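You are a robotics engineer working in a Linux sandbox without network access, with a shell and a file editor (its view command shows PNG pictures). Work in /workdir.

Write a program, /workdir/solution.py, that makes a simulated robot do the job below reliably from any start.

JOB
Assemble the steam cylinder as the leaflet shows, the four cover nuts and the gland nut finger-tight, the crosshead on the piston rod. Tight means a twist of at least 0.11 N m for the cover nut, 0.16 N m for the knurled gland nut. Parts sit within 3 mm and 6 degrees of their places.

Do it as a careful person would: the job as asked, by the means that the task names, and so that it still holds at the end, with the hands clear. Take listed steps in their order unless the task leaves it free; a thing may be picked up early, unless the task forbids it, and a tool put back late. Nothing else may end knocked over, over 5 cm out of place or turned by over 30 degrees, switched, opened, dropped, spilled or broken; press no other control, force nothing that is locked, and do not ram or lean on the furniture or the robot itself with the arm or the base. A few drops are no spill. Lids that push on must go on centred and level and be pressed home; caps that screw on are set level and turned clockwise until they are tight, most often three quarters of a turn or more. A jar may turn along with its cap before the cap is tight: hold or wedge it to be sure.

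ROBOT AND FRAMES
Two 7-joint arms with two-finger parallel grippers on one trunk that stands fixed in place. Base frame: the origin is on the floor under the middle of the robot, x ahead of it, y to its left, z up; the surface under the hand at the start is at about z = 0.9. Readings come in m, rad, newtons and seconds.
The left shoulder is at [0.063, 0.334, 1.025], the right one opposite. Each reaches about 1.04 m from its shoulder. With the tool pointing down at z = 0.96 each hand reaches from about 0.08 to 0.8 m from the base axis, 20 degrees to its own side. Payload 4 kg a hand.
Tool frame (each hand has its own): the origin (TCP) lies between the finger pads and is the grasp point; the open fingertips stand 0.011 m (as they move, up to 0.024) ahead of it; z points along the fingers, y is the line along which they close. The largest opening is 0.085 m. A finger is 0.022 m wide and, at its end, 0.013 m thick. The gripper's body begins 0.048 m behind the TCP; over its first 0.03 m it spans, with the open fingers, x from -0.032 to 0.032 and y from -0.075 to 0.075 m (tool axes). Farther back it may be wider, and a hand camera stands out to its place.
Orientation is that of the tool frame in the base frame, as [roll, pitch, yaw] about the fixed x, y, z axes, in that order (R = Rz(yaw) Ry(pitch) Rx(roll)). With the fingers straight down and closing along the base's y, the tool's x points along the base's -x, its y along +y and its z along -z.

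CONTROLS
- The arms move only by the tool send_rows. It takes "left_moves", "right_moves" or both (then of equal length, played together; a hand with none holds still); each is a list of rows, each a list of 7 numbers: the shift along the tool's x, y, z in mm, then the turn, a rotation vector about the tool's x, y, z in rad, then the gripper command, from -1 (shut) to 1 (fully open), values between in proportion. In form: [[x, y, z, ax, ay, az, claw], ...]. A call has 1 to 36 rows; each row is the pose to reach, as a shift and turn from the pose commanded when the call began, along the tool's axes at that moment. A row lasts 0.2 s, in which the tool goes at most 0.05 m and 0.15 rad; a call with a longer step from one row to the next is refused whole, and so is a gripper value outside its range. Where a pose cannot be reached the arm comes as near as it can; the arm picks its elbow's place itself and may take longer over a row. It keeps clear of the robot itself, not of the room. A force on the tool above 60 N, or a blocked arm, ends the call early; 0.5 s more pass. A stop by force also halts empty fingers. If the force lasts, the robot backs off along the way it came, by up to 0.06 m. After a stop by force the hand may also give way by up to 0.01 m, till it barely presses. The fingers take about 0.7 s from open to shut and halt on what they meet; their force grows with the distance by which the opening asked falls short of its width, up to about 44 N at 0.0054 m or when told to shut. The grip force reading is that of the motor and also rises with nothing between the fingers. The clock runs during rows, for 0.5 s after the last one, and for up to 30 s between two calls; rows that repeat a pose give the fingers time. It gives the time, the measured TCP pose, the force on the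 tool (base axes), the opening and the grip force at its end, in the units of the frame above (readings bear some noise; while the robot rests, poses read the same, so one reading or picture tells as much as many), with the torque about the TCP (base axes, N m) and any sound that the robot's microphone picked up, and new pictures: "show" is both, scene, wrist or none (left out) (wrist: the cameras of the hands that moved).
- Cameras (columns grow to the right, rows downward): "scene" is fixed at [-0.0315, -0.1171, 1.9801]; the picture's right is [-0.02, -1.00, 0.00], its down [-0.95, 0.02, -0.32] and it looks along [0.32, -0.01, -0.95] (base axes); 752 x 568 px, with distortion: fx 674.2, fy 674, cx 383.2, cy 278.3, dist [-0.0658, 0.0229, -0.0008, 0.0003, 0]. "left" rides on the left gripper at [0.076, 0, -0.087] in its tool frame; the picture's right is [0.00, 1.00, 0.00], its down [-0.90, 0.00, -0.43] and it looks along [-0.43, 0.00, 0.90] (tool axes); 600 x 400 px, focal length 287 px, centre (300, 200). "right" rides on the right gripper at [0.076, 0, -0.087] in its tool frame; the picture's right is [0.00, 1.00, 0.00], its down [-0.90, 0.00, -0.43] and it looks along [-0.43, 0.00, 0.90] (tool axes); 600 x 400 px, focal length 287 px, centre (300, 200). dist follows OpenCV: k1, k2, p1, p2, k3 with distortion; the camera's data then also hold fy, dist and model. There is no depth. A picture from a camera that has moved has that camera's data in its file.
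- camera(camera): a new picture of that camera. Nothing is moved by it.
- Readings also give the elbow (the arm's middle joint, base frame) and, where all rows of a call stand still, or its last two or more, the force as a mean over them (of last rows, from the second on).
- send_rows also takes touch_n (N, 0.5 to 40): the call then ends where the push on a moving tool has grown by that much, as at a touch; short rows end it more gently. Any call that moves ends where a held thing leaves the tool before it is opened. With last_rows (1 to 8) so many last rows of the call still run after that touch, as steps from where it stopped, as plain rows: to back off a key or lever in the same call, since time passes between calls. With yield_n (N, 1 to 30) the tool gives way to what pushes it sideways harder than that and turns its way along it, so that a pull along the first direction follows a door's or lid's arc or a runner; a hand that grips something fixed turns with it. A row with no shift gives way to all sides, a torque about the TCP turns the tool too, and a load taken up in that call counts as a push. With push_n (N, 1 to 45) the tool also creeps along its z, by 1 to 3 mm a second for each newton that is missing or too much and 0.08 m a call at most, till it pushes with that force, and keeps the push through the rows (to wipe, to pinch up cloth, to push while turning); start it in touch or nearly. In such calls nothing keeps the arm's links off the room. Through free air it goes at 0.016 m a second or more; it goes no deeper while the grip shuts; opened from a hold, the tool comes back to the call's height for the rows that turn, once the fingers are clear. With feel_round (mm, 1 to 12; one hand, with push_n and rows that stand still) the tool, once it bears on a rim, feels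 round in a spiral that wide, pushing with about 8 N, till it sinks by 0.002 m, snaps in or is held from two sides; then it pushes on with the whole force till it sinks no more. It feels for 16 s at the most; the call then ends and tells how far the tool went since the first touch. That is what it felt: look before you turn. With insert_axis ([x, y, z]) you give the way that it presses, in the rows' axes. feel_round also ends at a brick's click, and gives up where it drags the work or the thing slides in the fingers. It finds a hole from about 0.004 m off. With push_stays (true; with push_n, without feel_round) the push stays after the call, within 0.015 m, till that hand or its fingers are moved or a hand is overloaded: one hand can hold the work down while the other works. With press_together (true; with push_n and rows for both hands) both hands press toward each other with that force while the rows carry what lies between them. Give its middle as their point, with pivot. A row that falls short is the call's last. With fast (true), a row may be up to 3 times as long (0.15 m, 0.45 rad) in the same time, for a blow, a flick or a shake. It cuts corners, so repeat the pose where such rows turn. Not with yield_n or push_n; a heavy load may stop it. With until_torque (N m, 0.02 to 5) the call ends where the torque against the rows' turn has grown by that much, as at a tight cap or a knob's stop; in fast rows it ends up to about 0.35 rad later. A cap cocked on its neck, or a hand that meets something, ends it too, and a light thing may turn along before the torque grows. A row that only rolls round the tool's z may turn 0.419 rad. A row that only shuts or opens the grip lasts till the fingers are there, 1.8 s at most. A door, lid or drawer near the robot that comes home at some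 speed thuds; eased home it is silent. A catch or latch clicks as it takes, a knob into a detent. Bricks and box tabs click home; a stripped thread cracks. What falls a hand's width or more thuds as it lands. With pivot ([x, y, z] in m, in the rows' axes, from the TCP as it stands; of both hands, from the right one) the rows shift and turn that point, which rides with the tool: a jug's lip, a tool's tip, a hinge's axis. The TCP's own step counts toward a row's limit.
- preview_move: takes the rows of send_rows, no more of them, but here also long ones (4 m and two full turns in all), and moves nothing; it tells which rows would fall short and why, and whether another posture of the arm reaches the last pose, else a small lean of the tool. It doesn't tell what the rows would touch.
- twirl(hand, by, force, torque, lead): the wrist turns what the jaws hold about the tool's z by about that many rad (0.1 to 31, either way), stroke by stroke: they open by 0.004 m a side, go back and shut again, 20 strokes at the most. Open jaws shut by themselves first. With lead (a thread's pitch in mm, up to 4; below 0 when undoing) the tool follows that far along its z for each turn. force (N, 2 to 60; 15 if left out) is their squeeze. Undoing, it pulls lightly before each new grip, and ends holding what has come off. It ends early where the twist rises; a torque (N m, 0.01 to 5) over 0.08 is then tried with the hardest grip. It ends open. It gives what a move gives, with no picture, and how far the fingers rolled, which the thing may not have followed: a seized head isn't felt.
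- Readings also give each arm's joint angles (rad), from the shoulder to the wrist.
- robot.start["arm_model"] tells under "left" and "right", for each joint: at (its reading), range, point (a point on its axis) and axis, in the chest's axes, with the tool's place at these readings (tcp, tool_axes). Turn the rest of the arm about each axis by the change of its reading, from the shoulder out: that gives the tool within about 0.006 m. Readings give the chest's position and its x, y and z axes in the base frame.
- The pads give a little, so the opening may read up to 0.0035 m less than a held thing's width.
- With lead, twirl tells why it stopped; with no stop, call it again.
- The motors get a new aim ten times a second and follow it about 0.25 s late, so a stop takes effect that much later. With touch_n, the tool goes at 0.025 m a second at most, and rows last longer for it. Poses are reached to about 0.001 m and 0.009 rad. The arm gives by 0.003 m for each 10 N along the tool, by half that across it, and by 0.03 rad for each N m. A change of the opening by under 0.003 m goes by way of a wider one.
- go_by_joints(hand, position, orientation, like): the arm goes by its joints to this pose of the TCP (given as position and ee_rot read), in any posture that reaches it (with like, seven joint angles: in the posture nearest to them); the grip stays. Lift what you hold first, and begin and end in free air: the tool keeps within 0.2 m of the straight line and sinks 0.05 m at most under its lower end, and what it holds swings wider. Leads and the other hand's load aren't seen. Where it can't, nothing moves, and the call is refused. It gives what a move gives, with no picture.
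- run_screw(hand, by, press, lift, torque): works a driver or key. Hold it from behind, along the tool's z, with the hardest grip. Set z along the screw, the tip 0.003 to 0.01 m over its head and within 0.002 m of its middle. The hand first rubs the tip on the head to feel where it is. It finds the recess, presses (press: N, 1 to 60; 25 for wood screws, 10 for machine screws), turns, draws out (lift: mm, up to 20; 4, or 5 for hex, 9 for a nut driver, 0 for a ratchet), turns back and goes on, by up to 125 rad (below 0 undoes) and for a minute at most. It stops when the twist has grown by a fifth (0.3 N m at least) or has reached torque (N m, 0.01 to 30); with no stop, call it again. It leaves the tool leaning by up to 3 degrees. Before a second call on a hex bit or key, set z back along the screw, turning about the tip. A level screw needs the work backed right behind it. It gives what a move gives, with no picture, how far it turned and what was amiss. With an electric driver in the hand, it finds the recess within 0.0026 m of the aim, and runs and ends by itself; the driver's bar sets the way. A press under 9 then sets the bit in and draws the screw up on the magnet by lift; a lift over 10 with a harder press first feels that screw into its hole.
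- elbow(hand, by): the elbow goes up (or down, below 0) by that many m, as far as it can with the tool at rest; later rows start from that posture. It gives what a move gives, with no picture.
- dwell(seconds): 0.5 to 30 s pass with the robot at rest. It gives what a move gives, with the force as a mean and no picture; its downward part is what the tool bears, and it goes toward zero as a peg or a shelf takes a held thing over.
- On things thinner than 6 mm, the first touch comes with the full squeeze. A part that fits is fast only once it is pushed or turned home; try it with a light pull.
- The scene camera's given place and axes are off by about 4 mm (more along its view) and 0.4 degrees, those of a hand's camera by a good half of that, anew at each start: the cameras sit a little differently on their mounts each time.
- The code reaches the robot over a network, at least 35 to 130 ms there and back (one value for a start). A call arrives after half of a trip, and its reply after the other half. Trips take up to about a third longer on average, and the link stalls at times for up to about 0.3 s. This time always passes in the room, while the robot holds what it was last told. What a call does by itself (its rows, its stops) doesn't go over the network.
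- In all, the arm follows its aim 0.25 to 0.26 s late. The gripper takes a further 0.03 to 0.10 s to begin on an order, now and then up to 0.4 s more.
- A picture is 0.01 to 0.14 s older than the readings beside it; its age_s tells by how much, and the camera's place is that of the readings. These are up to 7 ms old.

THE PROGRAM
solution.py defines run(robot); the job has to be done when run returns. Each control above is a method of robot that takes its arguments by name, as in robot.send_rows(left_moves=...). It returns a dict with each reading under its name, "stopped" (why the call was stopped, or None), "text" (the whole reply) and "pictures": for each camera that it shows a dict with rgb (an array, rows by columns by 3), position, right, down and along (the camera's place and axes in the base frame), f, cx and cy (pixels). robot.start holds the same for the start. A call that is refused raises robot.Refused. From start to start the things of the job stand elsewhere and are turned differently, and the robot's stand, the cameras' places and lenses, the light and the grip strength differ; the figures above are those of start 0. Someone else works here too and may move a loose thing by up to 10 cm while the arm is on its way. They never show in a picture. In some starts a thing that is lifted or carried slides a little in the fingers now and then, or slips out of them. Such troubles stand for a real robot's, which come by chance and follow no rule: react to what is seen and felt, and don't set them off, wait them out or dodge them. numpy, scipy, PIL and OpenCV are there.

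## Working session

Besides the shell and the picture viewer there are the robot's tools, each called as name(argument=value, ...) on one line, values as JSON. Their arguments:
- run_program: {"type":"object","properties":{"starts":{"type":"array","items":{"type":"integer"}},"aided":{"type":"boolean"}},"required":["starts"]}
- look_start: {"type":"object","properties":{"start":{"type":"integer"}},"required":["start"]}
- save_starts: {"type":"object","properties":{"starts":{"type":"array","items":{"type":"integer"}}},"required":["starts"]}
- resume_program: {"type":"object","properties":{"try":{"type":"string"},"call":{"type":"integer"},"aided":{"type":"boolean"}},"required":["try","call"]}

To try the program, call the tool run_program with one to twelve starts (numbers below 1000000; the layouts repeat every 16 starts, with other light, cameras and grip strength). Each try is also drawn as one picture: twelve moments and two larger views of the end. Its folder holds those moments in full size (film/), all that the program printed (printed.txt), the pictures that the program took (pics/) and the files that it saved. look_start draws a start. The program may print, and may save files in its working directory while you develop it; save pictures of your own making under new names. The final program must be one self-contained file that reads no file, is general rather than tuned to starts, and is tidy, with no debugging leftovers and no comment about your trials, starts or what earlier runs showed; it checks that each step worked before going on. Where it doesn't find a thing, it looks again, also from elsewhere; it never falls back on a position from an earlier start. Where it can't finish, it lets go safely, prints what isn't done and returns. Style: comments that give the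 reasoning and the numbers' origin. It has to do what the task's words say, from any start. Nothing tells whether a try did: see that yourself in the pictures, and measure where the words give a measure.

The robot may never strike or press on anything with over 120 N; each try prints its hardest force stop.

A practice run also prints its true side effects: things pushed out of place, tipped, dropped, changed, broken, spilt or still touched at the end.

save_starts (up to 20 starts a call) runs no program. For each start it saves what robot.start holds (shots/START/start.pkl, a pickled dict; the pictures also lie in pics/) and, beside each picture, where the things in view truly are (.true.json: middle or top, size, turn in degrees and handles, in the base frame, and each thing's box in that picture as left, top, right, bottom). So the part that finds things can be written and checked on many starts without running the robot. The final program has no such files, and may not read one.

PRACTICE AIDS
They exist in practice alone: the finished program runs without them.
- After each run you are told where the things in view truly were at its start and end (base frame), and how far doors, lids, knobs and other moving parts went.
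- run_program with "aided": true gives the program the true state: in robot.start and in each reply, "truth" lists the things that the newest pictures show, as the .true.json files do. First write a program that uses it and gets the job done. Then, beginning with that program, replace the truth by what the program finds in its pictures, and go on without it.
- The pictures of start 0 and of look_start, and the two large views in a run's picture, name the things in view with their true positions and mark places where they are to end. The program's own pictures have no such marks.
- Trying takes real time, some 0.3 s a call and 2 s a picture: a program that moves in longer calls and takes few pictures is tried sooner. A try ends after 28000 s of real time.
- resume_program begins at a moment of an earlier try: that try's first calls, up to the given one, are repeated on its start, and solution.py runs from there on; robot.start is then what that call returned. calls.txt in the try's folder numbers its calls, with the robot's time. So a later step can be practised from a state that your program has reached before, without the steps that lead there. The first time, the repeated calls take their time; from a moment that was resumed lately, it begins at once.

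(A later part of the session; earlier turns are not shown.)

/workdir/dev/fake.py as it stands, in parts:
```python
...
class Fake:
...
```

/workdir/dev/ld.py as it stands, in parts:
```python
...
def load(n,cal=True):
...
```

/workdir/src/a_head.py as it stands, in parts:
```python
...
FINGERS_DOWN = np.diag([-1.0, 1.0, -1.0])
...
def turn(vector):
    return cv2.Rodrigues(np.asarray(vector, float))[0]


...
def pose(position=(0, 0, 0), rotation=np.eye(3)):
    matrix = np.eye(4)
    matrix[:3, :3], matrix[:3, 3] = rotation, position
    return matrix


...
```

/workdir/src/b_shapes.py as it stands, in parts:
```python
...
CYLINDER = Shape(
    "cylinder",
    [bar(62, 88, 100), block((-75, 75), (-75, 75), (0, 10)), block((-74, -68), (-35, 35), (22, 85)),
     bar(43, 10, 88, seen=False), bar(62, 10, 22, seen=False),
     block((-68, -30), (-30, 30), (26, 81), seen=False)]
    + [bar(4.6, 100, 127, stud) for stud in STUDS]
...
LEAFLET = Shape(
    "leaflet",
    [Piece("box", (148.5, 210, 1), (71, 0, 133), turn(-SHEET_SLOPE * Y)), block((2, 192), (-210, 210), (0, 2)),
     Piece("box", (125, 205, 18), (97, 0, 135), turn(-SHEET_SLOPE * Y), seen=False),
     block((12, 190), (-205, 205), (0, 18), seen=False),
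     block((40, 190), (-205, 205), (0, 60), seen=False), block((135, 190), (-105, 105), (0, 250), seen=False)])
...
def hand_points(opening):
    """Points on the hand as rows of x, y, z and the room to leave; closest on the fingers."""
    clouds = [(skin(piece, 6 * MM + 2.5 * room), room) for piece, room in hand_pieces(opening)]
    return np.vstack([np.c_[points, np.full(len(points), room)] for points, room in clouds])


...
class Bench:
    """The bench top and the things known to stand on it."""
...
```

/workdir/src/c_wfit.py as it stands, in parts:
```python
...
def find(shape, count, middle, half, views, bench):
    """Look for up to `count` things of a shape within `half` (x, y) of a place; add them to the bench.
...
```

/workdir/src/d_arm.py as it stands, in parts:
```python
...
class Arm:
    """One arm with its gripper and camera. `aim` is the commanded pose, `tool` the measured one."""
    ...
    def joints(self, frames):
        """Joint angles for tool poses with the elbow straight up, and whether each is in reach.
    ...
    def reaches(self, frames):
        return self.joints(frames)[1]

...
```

```bash
cd /workdir; for r in 009_start0 010_start0 011_start0; do echo == $r; cut -c1-330 runs/$r/printed.txt | head -70; done
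```

```text
== 009_start0
travel elbow off 0.022 dq7 -0.07 t 8.9
aim 1 [-0.6 -0.4 -0.2] [ 0.2 -0.8  0. ]
picked t=13.7 p=[0.3096 0.3074 0.9309] e=[-0.755   0.2113 -0.1   ] er=[ 0.0035 -0.0022 -0.0039] f=[-0.1  1.  -0.1] tq=[ 0.11  0.02 -0.02] w=0.0318 g=44.0
   TRUE copper gasket [0.308, 0.262, 0.915] -93.0 0 [0.914, 0.916]
travel elbow off 0.009 dq7 0.03 t 17.3
aim 5 [-0.1 -0.4 -0.5] [0.3 0.1 0. ]
STOP stopped in row 4 (left hand): the force on the tool changed by as much
touch t=25.4 p=[0.4059 0.1248 1.0425] e=[0. 0. 0.] er=[0. 0. 0.] f=[-0.6  1.4 -1.5] tq=[ 0.08 -0.03 -0.04] w=0.0318 g=43.8
  TEXT left joints allow a turn about the tool's z of: [4.712, -2.618] | the left tool went since the first touch: [-0.0019, 0.0013, -0.0013] | stopped in row 2 (left hand): it sank and bears again, or is held from two sides; the commanded pose is now the measured one
still t=36.1 p=[0.4046 0.1261 1.0219] e=[0. 0. 0.] er=[ 0.001 -0.009  0.005] f=[ 1.4  0.1 -2.2] tq=[ 0.07  0.01 -0.02] w=0.0318 g=43.8
   TRUE copper gasket [0.405, 0.08, 1.001] -90.0 0 [1.0, 1.002]
==  gasket sim 38.8 wall 48
Traceback (most recent call last):
  File "solution.py", line 160, in run
    pick(L,np.array([0.5203,-0.0112,1.04]),Rg,0.04,'piston',1.18); travel(L,CYL+Z*1.18,Rg)
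    ~~~~^^^^^^^^^^^^^^^^^^^^^^^^^^^^^^^^^^^^^^^^^^^^^^^^^^^^^^^^^
  File "solution.py", line 139, in pick
    A.claw=claw(wopen); travel(A,[*P[:2],high],R); A.go(P+Z*0.015); aim(A,P,tol=0.0008,n=3); A.grip(0,hold=1); A.state('picked'); tr(A,name); A.go([*P[:2],high],R)
                        ~~~~~~^^^^^^^^^^^^^^^^^^^
  File "solution.py", line 99, in travel
    if q0 is None or q1 is None or abs(q0[6]-A.q[6])>1.5: return jump(A,p,R)
                                                                 ~~~~^^^^^^^
  File "solution.py", line 79, in jump
    assert q is not None,('noik',p)
           ^^^^^^^^^^^^^
AssertionError: ('noik', array([ 0.5203, -0.0112,  1.18  ]))
== 010_start0
1797851122.81308
travel elbow off 0.023 dq7 -0.07 t 8.3
aim 1 [-0.7 -0.2 -0.5] [ 0.2 -0.9  0. ]
picked t=13.1 p=[0.3095 0.3076 0.9306] e=[-0.855   0.5713 -0.4   ] er=[-0.0006 -0.003  -0.0039] f=[-0.3 -0.7 -0.8] tq=[ 0.04 -0.02 -0.04] w=0.032 g=43.2
   TRUE copper gasket [0.308, 0.262, 0.915] -93.0 0 [0.914, 0.916]
travel elbow off 0.008 dq7 0.04 t 16.7
aim 2 [ 0.3  0.4 -1. ] [-0.6  0.7  0. ]
touch t=22.2 p=[0.4051 0.125  1.03  ] e=[-0.34 -0.22  0.  ] er=[-0.0004  0.005  -0.003 ] f=[ 0.5  0.2 -2.1] tq=[ 0.06 -0.02  0.01] w=0.032 g=43.6
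   TRUE copper gasket [0.405, 0.08, 1.001] -90.0 0 [1.0, 1.002]
==  gasket sim 24.9 wall 32
travel elbow off 0.011 dq7 -0.04 t 28.8
aim 0 [ 0.2 -0.3  0.6] [0. 0. 0.]
picked t=32.5 p=[ 0.5203 -0.0114  1.0155] e=[ 0.  -0.2  0.5] er=[-0.009  -0.0036 -0.0022] f=[-2.5  1.8  1.9] tq=[-0.31 -0.23 -0.02] w=0.0138 g=44.1
   TRUE piston with rod [0.52, -0.01, 0.973] 79.0 0 [0.9, 1.045]
travel elbow off 0.018 dq7 -0.05 t 36.3
touch t=39.6 p=[0.4057 0.0793 1.0802] e=[-0.3  0.5  0.2] er=[-0.002  -0.0004 -0.0012] f=[ 0.6 -0.9 -5.7] tq=[-0.01 -0.05  0.  ] w=0.0138 g=43.7
STOP stopped in row 11 (left hand): the force on the tool changed by as muc
touch t=42.5 p=[0.4059 0.0789 1.0373] e=[0. 0. 0.] er=[0. 0. 0.] f=[ 1.1 -0.3 -5.3] tq=[ 0.03 -0.06 -0.01] w=0.0138 g=43.9
   TRUE piston with rod [0.406, 0.08, 0.995] 79.0 0 [0.922, 1.067]
==  piston sim 45.3 wall 60
travel elbow off 0.003 dq7 0.01 t 47.4
aim 1 [-0.3  0.7  1. ] [0.1 1.1 0. ]
picked t=52.3 p=[0.5089 0.2627 0.9461] e=[-0.08 -0.42  1.1 ] er=[-0.0026 -0.     -0.0014] f=[ 2.6  1.  -0.4] tq=[-0.08  0.04  0.02] w=0.034 g=43.7
   TRUE back cover [0.509, 0.263, 0.923] 39.0 0 [0.9, 0.945]
travel elbow off 0.017 dq7 -0.05 t 56.3
STOP stopped in row 17 (left hand): the force on the tool changed by as muc
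touch t=61.4 p=[0.4061 0.0792 1.0441] e=[0. 0. 0.] er=[0. 0. 0.] f=[-2.1  0.4 -8.7] tq=[ 0.11 -0.02 -0.05] w=0.034 g=43.8
   TRUE back cover [0.406, 0.079, 1.02] 0.0 0 [0.998, 1.043]
==  cover sim 64.1 wall 90
travel elbow off 0.015 dq7 -0.05 t 65.8
aim 2 [-0.2 -0.1  0.2] [-1.3  1.1  0. ]
picked t=71.8 p=[0.2799 0.0379 0.9257] e=[ 1.22 -1.18  0.2 ] er=[-0.0025 -0.0054  0.0031] f=[0.3 0.1 0.1] tq=[ 0.01  0.   -0.04] w=0.0167 g=44.0
   TRUE cover nut [0.28, 0.039, 0.904] 175.0 0 [0.9, 0.908]
   TRUE cover nut [0.269, 0.114, 0.904] 29.0 0 [0.9, 0.908]
travel elbow off 0.005 dq7 0.01 t 82.3
aim 1 [-0.1 -0.1  1.3] [0.2 0.7 0. ]
STOP stopped in row 4 (left hand): the force on the tool changed by as much
touch t=86.5 p=[0.3709 0.115  1.0524] e=[0. 0. 0.] er=[0. 0. 0.] f=[-0.1  0.3  0.6] tq=[0.02 0.02 0.01] w=0.0167 g=43.9
   TRUE cover nut [0.372, 0.114, 1.031] 29.0 1 [1.027, 1.035]
  TEXT left joints allow a turn about the tool's z of: [5.934, -0.349] | the left tool went since the first touch: [-0.0007, 0.0015, -0.0049] | stopped in row 2 (left hand): it sank and bears again, or is held from two sides; the commanded pose is now the measured one
still t=93.5 p=[0.37   0.1164 1.0476] e=[0. 0. 0.] er=[-0.0013  0.0086 -0.    ] f=[0.2 0.  0.2] tq=[0.03 0.02 0.  ] w=0.0167 g=43.2
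   TRUE cover nut [0.371, 0.115, 1.026] 29.0 0 [1.022, 1.03]
==  nut on sim 93.5 wall 132
Traceback (most recent call last):
  File "solution.py", line 179, in run
    L.send([(S+Z*(z-0.001*i/13),down(y0-5.236*i/13),-1) for i in range(1,14)],until_torque=0.12); L.state('first'); L.grip(0.027); tr(L,'cover nut')
    ~~~~~~^^^^^^^^^^^^^^^^^^^^^^^^^^^^^^^^^^^^^^^^^^^^^^^^^^^^^^^^^^^^^^^^^^^^^^^^^^^^^^^^^^^^^^
  File "solution.py", line 35, in send
    r=s.robot.send_rows(**{s.side+'_moves':rows},**k)
Refused: row 1 steps farther than a row can; nothing moved
== 011_start0
1797851338.3605132
travel elbow off 0.022 dq7 -0.07 t 8.9
aim 1 [-0.2 -0.5 -0.1] [ 0.3 -1.   0. ]
picked t=13.6 p=[0.31   0.3074 0.9309] e=[-0.435   0.4513 -0.1   ] er=[-0.0005 -0.001   0.0001] f=[ 0.4 -0.7 -0.1] tq=[-0.05 -0.06  0.  ] w=0.0321 g=43.8
   TRUE copper gasket [0.308, 0.262, 0.915] -93.0 0 [0.914, 0.916]
travel elbow off 0.008 dq7 0.04 t 17.3
aim 5 [ 0.7  0.5 -0.3] [0.8 0.3 0. ]
touch t=26.2 p=[0.4072 0.1252 1.0297] e=[ 0.4     0.4275 -0.3   ] er=[-0.0016  0.002  -0.003 ] f=[ 0.1  0.3 -1.5] tq=[ 0.1   0.04 -0.02] w=0.0321 g=43.9
   TRUE copper gasket [0.406, 0.08, 1.001] -90.0 0 [1.0, 1.002]
==  gasket sim 28.9 wall 42
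travel elbow off 0.024 dq7 0.08 t 33.3
aim 1 [-0.3 -0.7  0.5] [-0.8 -0.7  0. ]
picked t=38.0 p=[ 0.5202 -0.0119  1.0153] e=[0.7  0.02 0.3 ] er=[-0.      0.0006  0.0012] f=[ 0.8 -0.4 -0.4] tq=[0.02 0.01 0.  ] w=0.0139 g=43.8
   TRUE piston with rod [0.52, -0.01, 0.973] 79.0 0 [0.9, 1.045]
travel elbow off 0.03 dq7 0.09 t 43.1
touch t=46.4 p=[0.4064 0.0782 1.0797] e=[ 0.4 -0.6 -0.3] er=[0.002  0.0016 0.0012] f=[ 0.5  0.3 -6.3] tq=[-0.02  0.03 -0.01] w=0.0139 g=43.6
STOP stopped in row 11 (left hand): the force on the tool changed by as muc
touch t=49.3 p=[0.4058 0.0785 1.0375] e=[0. 0. 0.] er=[0. 0. 0.] f=[-0.6  0.5 -5.6] tq=[-0.02 -0.02 -0.02] w=0.0139 g=43.4
   TRUE piston with rod [0.406, 0.08, 0.995] 79.0 0 [0.922, 1.067]
==  piston sim 52.3 wall 77
travel elbow off 0.007 dq7 0.03 t 59.2
aim 1 [-0.4  0.6 -1.6] [0.3 0.8 0. ]
picked t=64.2 p=[0.5088 0.2627 0.9435] e=[-0.42 -0.1  -1.5 ] er=[-0.0013 -0.0016 -0.0014] f=[0.5 0.7 0.7] tq=[ 0.12 -0.27 -0.02] w=0.0342 g=43.7
   TRUE back cover [0.509, 0.263, 0.923] 39.0 0 [0.9, 0.945]
travel elbow off 0.013 dq7 -0.03 t 68.0
STOP stopped in row 13 (left hand): the force on the tool changed by as muc
touch t=72.2 p=[0.4062 0.0792 1.066 ] e=[0. 0. 0.] er=[0. 0. 0.] f=[ -0.1   1.5 -11.1] tq=[0.   0.02 0.02] w=0.0342 g=43.8
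  TEXT left joints allow a turn about the tool's z of: [2.269, -4.189] | the left tool went since the first touch: [-0.0006, 0.001, 0.0001]
still t=90.8 p=[0.4056 0.0802 1.0418] e=[0. 0. 0.] er=[-0.0171 -0.0121 -0.0079] f=[-0.9  0.9 -3.9] tq=[0.03 0.37 0.08] w=0.0342 g=43.6
STOP stopped in row 2 (left hand): the force on the tool changed by as much
touch t=92.0 p=[0.4059 0.0803 1.0418] e=[0. 0. 0.] er=[0. 0. 0.] f=[-0.6  1.  -7. ] tq=[ 0.03  0.08 -0.05] w=0.0342 g=43.6
   TRUE back cover [0.406, 0.08, 1.02] -1.0 0 [0.998, 1.043]
==  cover sim 95.1 wall 172
travel elbow off 0.013 dq7 -0.04 t 96.9
aim 1 [ 0.7 -0.3  0.9] [-0.8 -0.4  0. ]
picked t=101.9 p=[0.2799 0.0375 0.9262] e=[ 0.7 -0.1  0.7] er=[ 0.0026 -0.0048 -0.0039] f=[0.2 0.2 0.2] tq=[-0.02  0.02 -0.01] w=0.0169 g=43.5
   TRUE cover nut [0.28, 0.039, 0.904] 175.0 0 [0.9, 0.908]
   TRUE cover nut [0.269, 0.114, 0.904] 29.0 0 [0.9, 0.908]
travel elbow off 0.01 dq7 0.03 t 112.4
aim 5 [-0.2  0.3  0. ] [-1.   0.8  0. ]
STOP stopped in row 3 (left hand): the force on the tool changed by as much
touch t=119.7 p=[0.3705 0.1142 1.0531] e=[0. 0. 0.] er=[0. 0. 0.] f=[0.9 0.5 1.3] tq=[0.01 0.   0.02] w=0.0169 g=43.2
   TRUE cover nut [0.371, 0.113, 1.031] 28.0 1 [1.027, 1.035]
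  TEXT left joints allow a turn about the tool's z of: [6.283, -0.524] | the left tool went since the first touch: [-0.0001, 0.0022, -0.0048] | stopped in row 2 (left hand): it sank and bears again, or is held from two sides; the commanded pose is now the measured one
still t=126.5 p=[0.3704 0.1164 1.048 ] e=[0. 0. 0.] er=[0.0021 0.015  0.001 ] f=[-0.4 -0.2 -0.8] tq=[ 0.03 -0.03  0.  ] w=0.0169 g=44.5
   TRUE cover nut [0.371, 0.115, 1.026] 28.0 0 [1.022, 1.03]
==  nut on sim 126.5 wall 229
STOP stopped in row 4 (left hand): the torque grew by the amount asked; the commanded pose is now the measured one
first t=129.5 p=[0.3717 0.116  1.0478] e=[0. 0. 0.] er=[0. 0. 0.] f=[-0.4  1.3  0. ] tq=[-0.12 -0.23 -0.03] w=0.0169 g=44.0
   TRUE cover nut [0.371, 0.115, 1.026] -43.0 0 [1.022, 1.03]
STOP stopped in row 8 (left hand): the torque grew by the amount asked; the commanded pose is now the measured one
stroke t=140.9 p=[0.3711 0.1154 1.0454] e=[0. 0. 0.] er=[0. 0. 0.] f=[-0.2 -0.4  0.3] tq=[-0.05 -0.19 -0.11] w=0.0168 g=19.8
   TRUE cover nut [0.371, 0.115, 1.025] 136.0 0 [1.021, 1.029]
==  strokes sim 140.9 wall 258
  TWIRL fingers rolled: 3.002 | strokes: 2
twirl t=150.1 p=[0.3705 0.1163 1.0445] e=[0. 0. 0.] er=[0. 0. 0.] f=[-1.7  1.8 -1.4] tq=[-0.04  0.    0.08] w=0.0256 g=0.1
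   TRUE cover nut [0.371, 0.115, 1.024] -35.0 0 [1.02, 1.028]
==  twirl sim 150.1 wall 281
   TRUE cover nut [0.371, 0.115, 1.024] -35.0 0 [1.02, 1.028]
travel elbow off 0.019 dq7 -0.06 t 154.1
aim 2 [-0.2  0.7  1. ] [2.4 1.4 0. ]
picked t=159.7 p=[ 0.3039 -0.1172  0.9334] e=[-1.46 -0.56 -0.1 ] er=[-0.002   0.0016 -0.0012] f=[ 0.7 -0.3 -0.4] tq=[0.01 0.01 0.01] w=0.0241 g=43.3
   TRUE neck bush [0.304, -0.117, 0.913] 125.0 0 [0.908, 0.917]
travel elbow off 0.01 dq7 -0.04 t 163.6
aim 1 [-0.3  0.1  0.5] [0.6 0.9 0. ]
   TRUE neck bush [0.406, 0.079, 1.077] 125.0 0 [1.072, 1.081]
touch t=169.4 p=[0.4066 0.0792 1.0693] e=[ 0.04 -0.48  0.3 ] er=[-0.002   0.0016 -0.0032] f=[0.1 0.1 0.3] tq=[-0.02  0.01  0.02] w=0.0241 g=43.9
   TRUE neck bush [0.407, 0.079, 1.049] 125.0 0 [1.044, 1.053]
   TRUE neck bush [0.407, 0.079, 1.021] 128.0 0 [1.017, 1.026]
   TRUE neck bush [0.407, 0.079, 1.021] 128.0 0 [1.017, 1.026]
```

```bash
cd /workdir; python3 - <<'E'
import pickle,numpy as np
np.set_printoptions(precision=3,suppress=True,linewidth=200)
for n in range(16):
    s=pickle.load(open(f'shots/{n}/start.pkl','rb'))
    print(n,np.array(s['left_position']),np.array(s['left_ee_rot']),np.array(s['right_position']),np.array(s['right_ee_rot']),np.array(s['left_elbow']),np.array(s['right_elbow']))
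print(s.keys()); print(s['arm_model']['left']['range'])
E
ls shots
```

```text
0 [0.459 0.023 1.174] [-3.142  0.    -3.141] [ 0.349 -0.299  1.205] [ 3.141  0.    -3.141] [0.229 0.218 1.396] [ 0.127 -0.494  1.408]
1 [0.34 0.31 1.23] [-3.141  0.    -3.142] [ 0.375 -0.034  1.224] [ 3.14   0.    -3.142] [0.047 0.374 1.444] [ 0.16  -0.231  1.423]
2 [0.387 0.381 1.174] [-3.142  0.     3.142] [ 0.459 -0.033  1.174] [ 3.14   0.    -3.141] [0.077 0.334 1.443] [ 0.221 -0.217  1.396]
3 [0.398 0.231 1.173] [-3.141  0.     3.142] [ 0.361 -0.108  1.206] [ 3.142  0.001 -3.141] [0.107 0.339 1.443] [ 0.121 -0.296  1.439]
4 [0.38  0.259 1.174] [-3.141  0.    -3.142] [ 0.35  -0.139  1.173] [3.142 0.    3.142] [0.078 0.335 1.447] [ 0.095 -0.315  1.445]
5 [0.349 0.139 1.173] [ 3.141  0.    -3.142] [ 0.343 -0.154  1.173] [-3.141  0.    -3.142] [0.092 0.316 1.445] [ 0.081 -0.324  1.446]
6 [0.319 0.199 1.233] [-3.142  0.    -3.142] [ 0.368 -0.08   1.173] [ 3.141  0.    -3.142] [0.057 0.347 1.446] [ 0.137 -0.287  1.437]
7 [0.3   0.226 1.225] [3.142 0.    3.141] [ 0.357 -0.117  1.214] [-3.142  0.    -3.141] [0.032 0.361 1.442] [ 0.115 -0.299  1.441]
8 [0.327 0.186 1.201] [-3.141  0.     3.141] [ 0.363 -0.098  1.173] [-3.142  0.     3.141] [0.058 0.337 1.444] [ 0.12  -0.292  1.442]
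9 [0.352 0.413 1.173] [3.142 0.    3.142] [0.458 0.041 1.174] [ 3.141  0.    -3.142] [0.05  0.332 1.442] [ 0.251 -0.161  1.361]
10 [0.377 0.264 1.173] [-3.141  0.    -3.142] [ 0.372 -0.055  1.173] [-3.141  0.    -3.142] [0.154 0.474 1.406] [ 0.144 -0.268  1.433]
11 [0.321 0.329 1.212] [-3.141  0.    -3.142] [0.376 0.003 1.22 ] [ 3.14   0.    -3.142] [0.048 0.206 1.427] [ 0.217 -0.236  1.405]
12 [0.361 0.106 1.173] [3.142 0.    3.141] [ 0.397 -0.232  1.174] [3.141 0.    3.141] [0.115 0.298 1.442] [ 0.139 -0.403  1.432]
13 [0.458 0.036 1.173] [3.142 0.    3.141] [ 0.359 -0.287  1.198] [ 3.141  0.    -3.141] [0.239 0.24  1.4  ] [ 0.081 -0.41   1.436]
14 [0.315 0.206 1.203] [-3.142  0.    -3.141] [ 0.372 -0.054  1.173] [-3.141  0.     3.141] [0.042 0.347 1.443] [ 0.143 -0.268  1.434]
15 [0.362 0.103 1.174] [3.141 0.    3.142] [ 0.345 -0.15   1.205] [-3.142  0.    -3.141] [0.116 0.295 1.438] [ 0.091 -0.321  1.443]
dict_keys(['stopped', 'text', 'time', 'left_position', 'left_ee_rot', 'left_force', 'left_torque', 'left_gripper_width', 'left_grip_force', 'left_joint angles', 'left_elbow', 'right_position', 'right_ee_rot', 'right_force', 'right_torque', 'right_gripper_width', 'right_grip_force', 'right_joint angles', 'right_elbow', 'chest position', 'chest axes', 'pictures', 'arm_model'])
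[[-3.05433, 3.05433], [-2.19911, 2.19911], [-3.05433, 3.05433], [0.03491, 2.53073], [-3.05433, 3.05433], [-2.04204, 2.04204], [-3.05433, 3.05433]]
0
1
10
11
12
13
14
15
2
3
4
5
6
7
8
9
```

save_starts(starts=[16,17,18,35])

```text
shots/16: start.pkl, pics/000_scene.true.json, pics/000_right.true.json, pics/000_left.true.json
shots/17: start.pkl, pics/000_scene.true.json, pics/000_right.true.json, pics/000_left.true.json
shots/18: start.pkl, pics/000_scene.true.json, pics/000_right.true.json, pics/000_left.true.json
shots/35: start.pkl, pics/000_scene.true.json, pics/000_right.true.json, pics/000_left.true.json
```

```bash
cd /workdir; python3 - <<'E'
import pickle,numpy as np,json
np.set_printoptions(precision=3,suppress=True,linewidth=200)
for n in (0,16,1,17,2,18,3,35):
    s=pickle.load(open(f'shots/{n}/start.pkl','rb'))
    T=json.load(open(f'shots/{n}/pics/000_scene.true.json'))['things']
    print(n,np.array(s['left_position']),np.array(s['right_position']),np.array(s['left_elbow']),[(t['name'][:5],t['centre'][:2]) for t in T[:5]])
E
```

```text
0 [0.459 0.023 1.174] [ 0.349 -0.299  1.205] [0.229 0.218 1.396] [('pisto', [0.52, -0.01]), ('coppe', [0.308, 0.263]), ('back ', [0.509, 0.263]), ('neck ', [0.303, -0.117]), ('packi', [0.529, 0.057])]
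16 [ 0.458 -0.043  1.173] [ 0.392 -0.377  1.174] [0.256 0.168 1.36 ] [('pisto', [0.52, -0.01]), ('coppe', [0.308, 0.263]), ('back ', [0.509, 0.263]), ('neck ', [0.303, -0.117]), ('packi', [0.529, 0.057])]
1 [0.34 0.31 1.23] [ 0.375 -0.034  1.224] [0.047 0.374 1.444] [('pisto', [0.539, 0.337]), ('coppe', [0.261, 0.41]), ('back ', [0.472, 0.562]), ('neck ', [0.372, 0.127]), ('packi', [0.491, 0.152])]
17 [0.364 0.28  1.173] [ 0.372 -0.057  1.173] [0.083 0.154 1.406] [('pisto', [0.539, 0.337]), ('coppe', [0.261, 0.41]), ('back ', [0.472, 0.562]), ('neck ', [0.372, 0.127]), ('packi', [0.491, 0.152])]
2 [0.387 0.381 1.174] [ 0.459 -0.033  1.174] [0.077 0.334 1.443] [('pisto', [0.489, 0.339]), ('coppe', [0.261, 0.41]), ('back ', [0.472, 0.594]), ('packi', [0.209, 0.218]), ('packi', [0.321, -0.151])]
18 [0.311 0.212 1.221] [ 0.373 -0.044  1.223] [0.069 0.389 1.442] [('pisto', [0.489, 0.339]), ('coppe', [0.261, 0.41]), ('back ', [0.472, 0.594]), ('neck ', [0.305, -0.206]), ('packi', [0.209, 0.218])]
3 [0.398 0.231 1.173] [ 0.361 -0.108  1.206] [0.107 0.339 1.443] [('pisto', [0.654, 0.279]), ('coppe', [0.411, 0.36]), ('back ', [0.52, 0.538]), ('neck ', [0.39, 0.126]), ('packi', [0.386, 0.213])]
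35 [0.388 0.248 1.173] [ 0.35  -0.138  1.173] [0.09  0.338 1.444] [('pisto', [0.654, 0.279]), ('coppe', [0.411, 0.36]), ('back ', [0.52, 0.538]), ('neck ', [0.39, 0.126]), ('packi', [0.386, 0.213])]
```

```bash
cd /workdir; cat > dev/t_roll.py <<'E'
exec(open('/workdir/dev/ld.py').read())
sys.path.insert(0,'dev'); from fake import Fake
r=Fake(0); b=Bench(); L,R=Arm(r,'left',b),Arm(r,'right',b)
print(L.shoulder,L.upper,L.fore,L.hand, len(hand_points(.03)))
for A,ps in((L,[(.27,.2,1.22),(.213,.554,1.215),(.4,.08,1.1),(.27,.4,1.22),(.3,-.15,1.0)]),(R,[(.27,-.4,1.22),(.213,-.554,1.215),(.27,-.2,1.22),(.3,.1,1.0)])):
    for p in ps: print(A.side,p,[ (y,A.joints(pose(p,turn(y*Z)@FINGERS_DOWN))[0][6].round(2),bool(A.reaches(pose(p,turn(y*Z)@FINGERS_DOWN)))) for y in(0,-.65,.65)],A.joints(pose(p,FINGERS_DOWN))[0].round(2))
# cylinder and leaflet from the first, uncalibrated views
for n in range(16):
    V,C,T,lens=load(n,False); b=Bench(); W=[v for v in V if v.tag=='first' and v.side=='left']; W2=[v for v in V if v.tag in('start','first')]
    out=f'{n:2}'
    for W in (W,W2):
        b=Bench(); t=time.time()
        c=find(CYLINDER,1,np.array([.45,.1,0]),(.2,.3),W,b)
        out+=f' | cyl '+(f'{c[0].score:.2f} {((c[0].frame[:2,3]-C[:2])*1000).round(1)}' if c else 'none')
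        l=find(LEAFLET,1,C+[.1,-.36,0],(.08,.08),W,b)
        out+=f' leaf '+(f'{l[0].score:.2f} {((l[0].frame[:2,3]-C[:2]-[0,-.36])*1000).round(1)}' if l else 'none')+f' {time.time()-t:.1f}s'
    print(out)
E
python3 dev/t_roll.py
```

```text
[0.0601 0.3301 1.0247] 0.42071996624833485 0.3144223592558264 0.30950003231017587 836
left (0.27, 0.2, 1.22) [(0, np.float64(2.59), True), (-0.65, np.float64(-3.05), False), (0.65, np.float64(1.94), True)] [ 0.55 -0.13 -0.    1.42  0.    1.85  2.59]
left (0.213, 0.554, 1.215) [(0, np.float64(-2.17), True), (-0.65, np.float64(-1.52), True), (0.65, np.float64(-2.82), True)] [-0.97 -0.08 -0.    1.39 -0.    1.83 -2.17]
left (0.4, 0.08, 1.1) [(0, np.float64(2.51), True), (-0.65, np.float64(-3.13), False), (0.65, np.float64(1.86), True)] [0.63 0.26 0.   1.38 0.   1.5  2.51]
left (0.27, 0.4, 1.22) [(0, np.float64(-2.82), True), (-0.65, np.float64(-2.17), True), (0.65, np.float64(2.81), True)] [-0.32 -0.19 -0.    1.47  0.    1.87 -2.82]
left (0.3, -0.15, 1.0) [(0, np.float64(2.03), True), (-0.65, np.float64(2.68), True), (0.65, np.float64(1.38), True)] [1.11 0.58 0.   1.21 0.   1.35 2.03]
right (0.27, -0.4, 1.22) [(0, np.float64(-2.82), True), (-0.65, np.float64(2.81), True), (0.65, np.float64(-2.17), True)] [-0.32 -0.19 -0.    1.47 -0.    1.87 -2.82]
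right (0.213, -0.554, 1.215) [(0, np.float64(-2.17), True), (-0.65, np.float64(-2.82), True), (0.65, np.float64(-1.52), True)] [-0.97 -0.08 -0.    1.39 -0.    1.83 -2.17]
right (0.27, -0.2, 1.22) [(0, np.float64(2.59), True), (-0.65, np.float64(1.94), True), (0.65, np.float64(-3.05), False)] [ 0.55 -0.13 -0.    1.42 -0.    1.85  2.59]
right (0.3, 0.1, 1.0) [(0, np.float64(2.08), True), (-0.65, np.float64(1.43), True), (0.65, np.float64(2.73), True)] [ 1.06  0.47  0.    1.39 -0.    1.28  2.08]
 0 | cyl 0.54 [ 2.3 -1.9] leaf none 0.9s | cyl 0.59 [ 0.4 -0.8] leaf 0.63 [-0.3 -1.7] 1.9s
 1 | cyl 0.62 [-1.3 -4.6] leaf none 0.3s | cyl 0.60 [-0.8 -4.6] leaf 0.55 [-0.3 -2.2] 1.7s
 2 | cyl 0.57 [-2.1  2.5] leaf none 0.5s | cyl 0.59 [-2.1  1.6] leaf none 1.6s
 3 | cyl 0.55 [ 3.3 -1.8] leaf none 0.6s | cyl 0.57 [ 2.8 -1.8] leaf none 1.9s
 4 | cyl 0.54 [0.3 2.2] leaf none 0.5s | cyl 0.57 [1. 2.] leaf 0.53 [-2.5  1.7] 2.3s
 5 | cyl none leaf none 0.5s | cyl 0.51 [-0.2 -0.8] leaf 0.61 [ 3.9 -1.2] 2.4s
 6 | cyl 0.56 [ 2.5 -1.8] leaf none 0.6s | cyl 0.50 [ 2.3 -1.6] leaf none 2.0s
 7 | cyl 0.58 [ 1.3 -0.1] leaf none 0.7s | cyl 0.59 [ 0.9 -0.2] leaf none 1.7s
 8 | cyl 0.55 [0.7 3. ] leaf none 0.6s | cyl none leaf 0.55 [ 0.7 -3.4] 2.4s
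 9 | cyl none leaf none 0.6s | cyl none leaf none 1.8s
10 | cyl 0.57 [3.  0.8] leaf none 0.6s | cyl 0.60 [1.9 0.5] leaf 0.55 [ 0.  -0.7] 1.8s
11 | cyl 0.58 [0.3 1.6] leaf none 0.7s | cyl 0.64 [0.4 0.6] leaf 0.55 [0.6 0.7] 1.4s
12 | cyl 0.54 [ 6.3 -3. ] leaf none 0.5s | cyl 0.61 [ 6.  -2.8] leaf 0.50 [ 0.6 -2.6] 1.8s
13 | cyl 0.53 [-2.   1.8] leaf none 0.6s | cyl 0.65 [-2.6  2.3] leaf 0.57 [-0.8  0.9] 1.4s
14 | cyl 0.55 [1.3 0.9] leaf none 0.7s | cyl 0.56 [0.6 0.9] leaf 0.57 [-7.3  6.2] 2.1s
15 | cyl none leaf none 0.6s | cyl 0.56 [0.5 0.5] leaf none 2.1s
```

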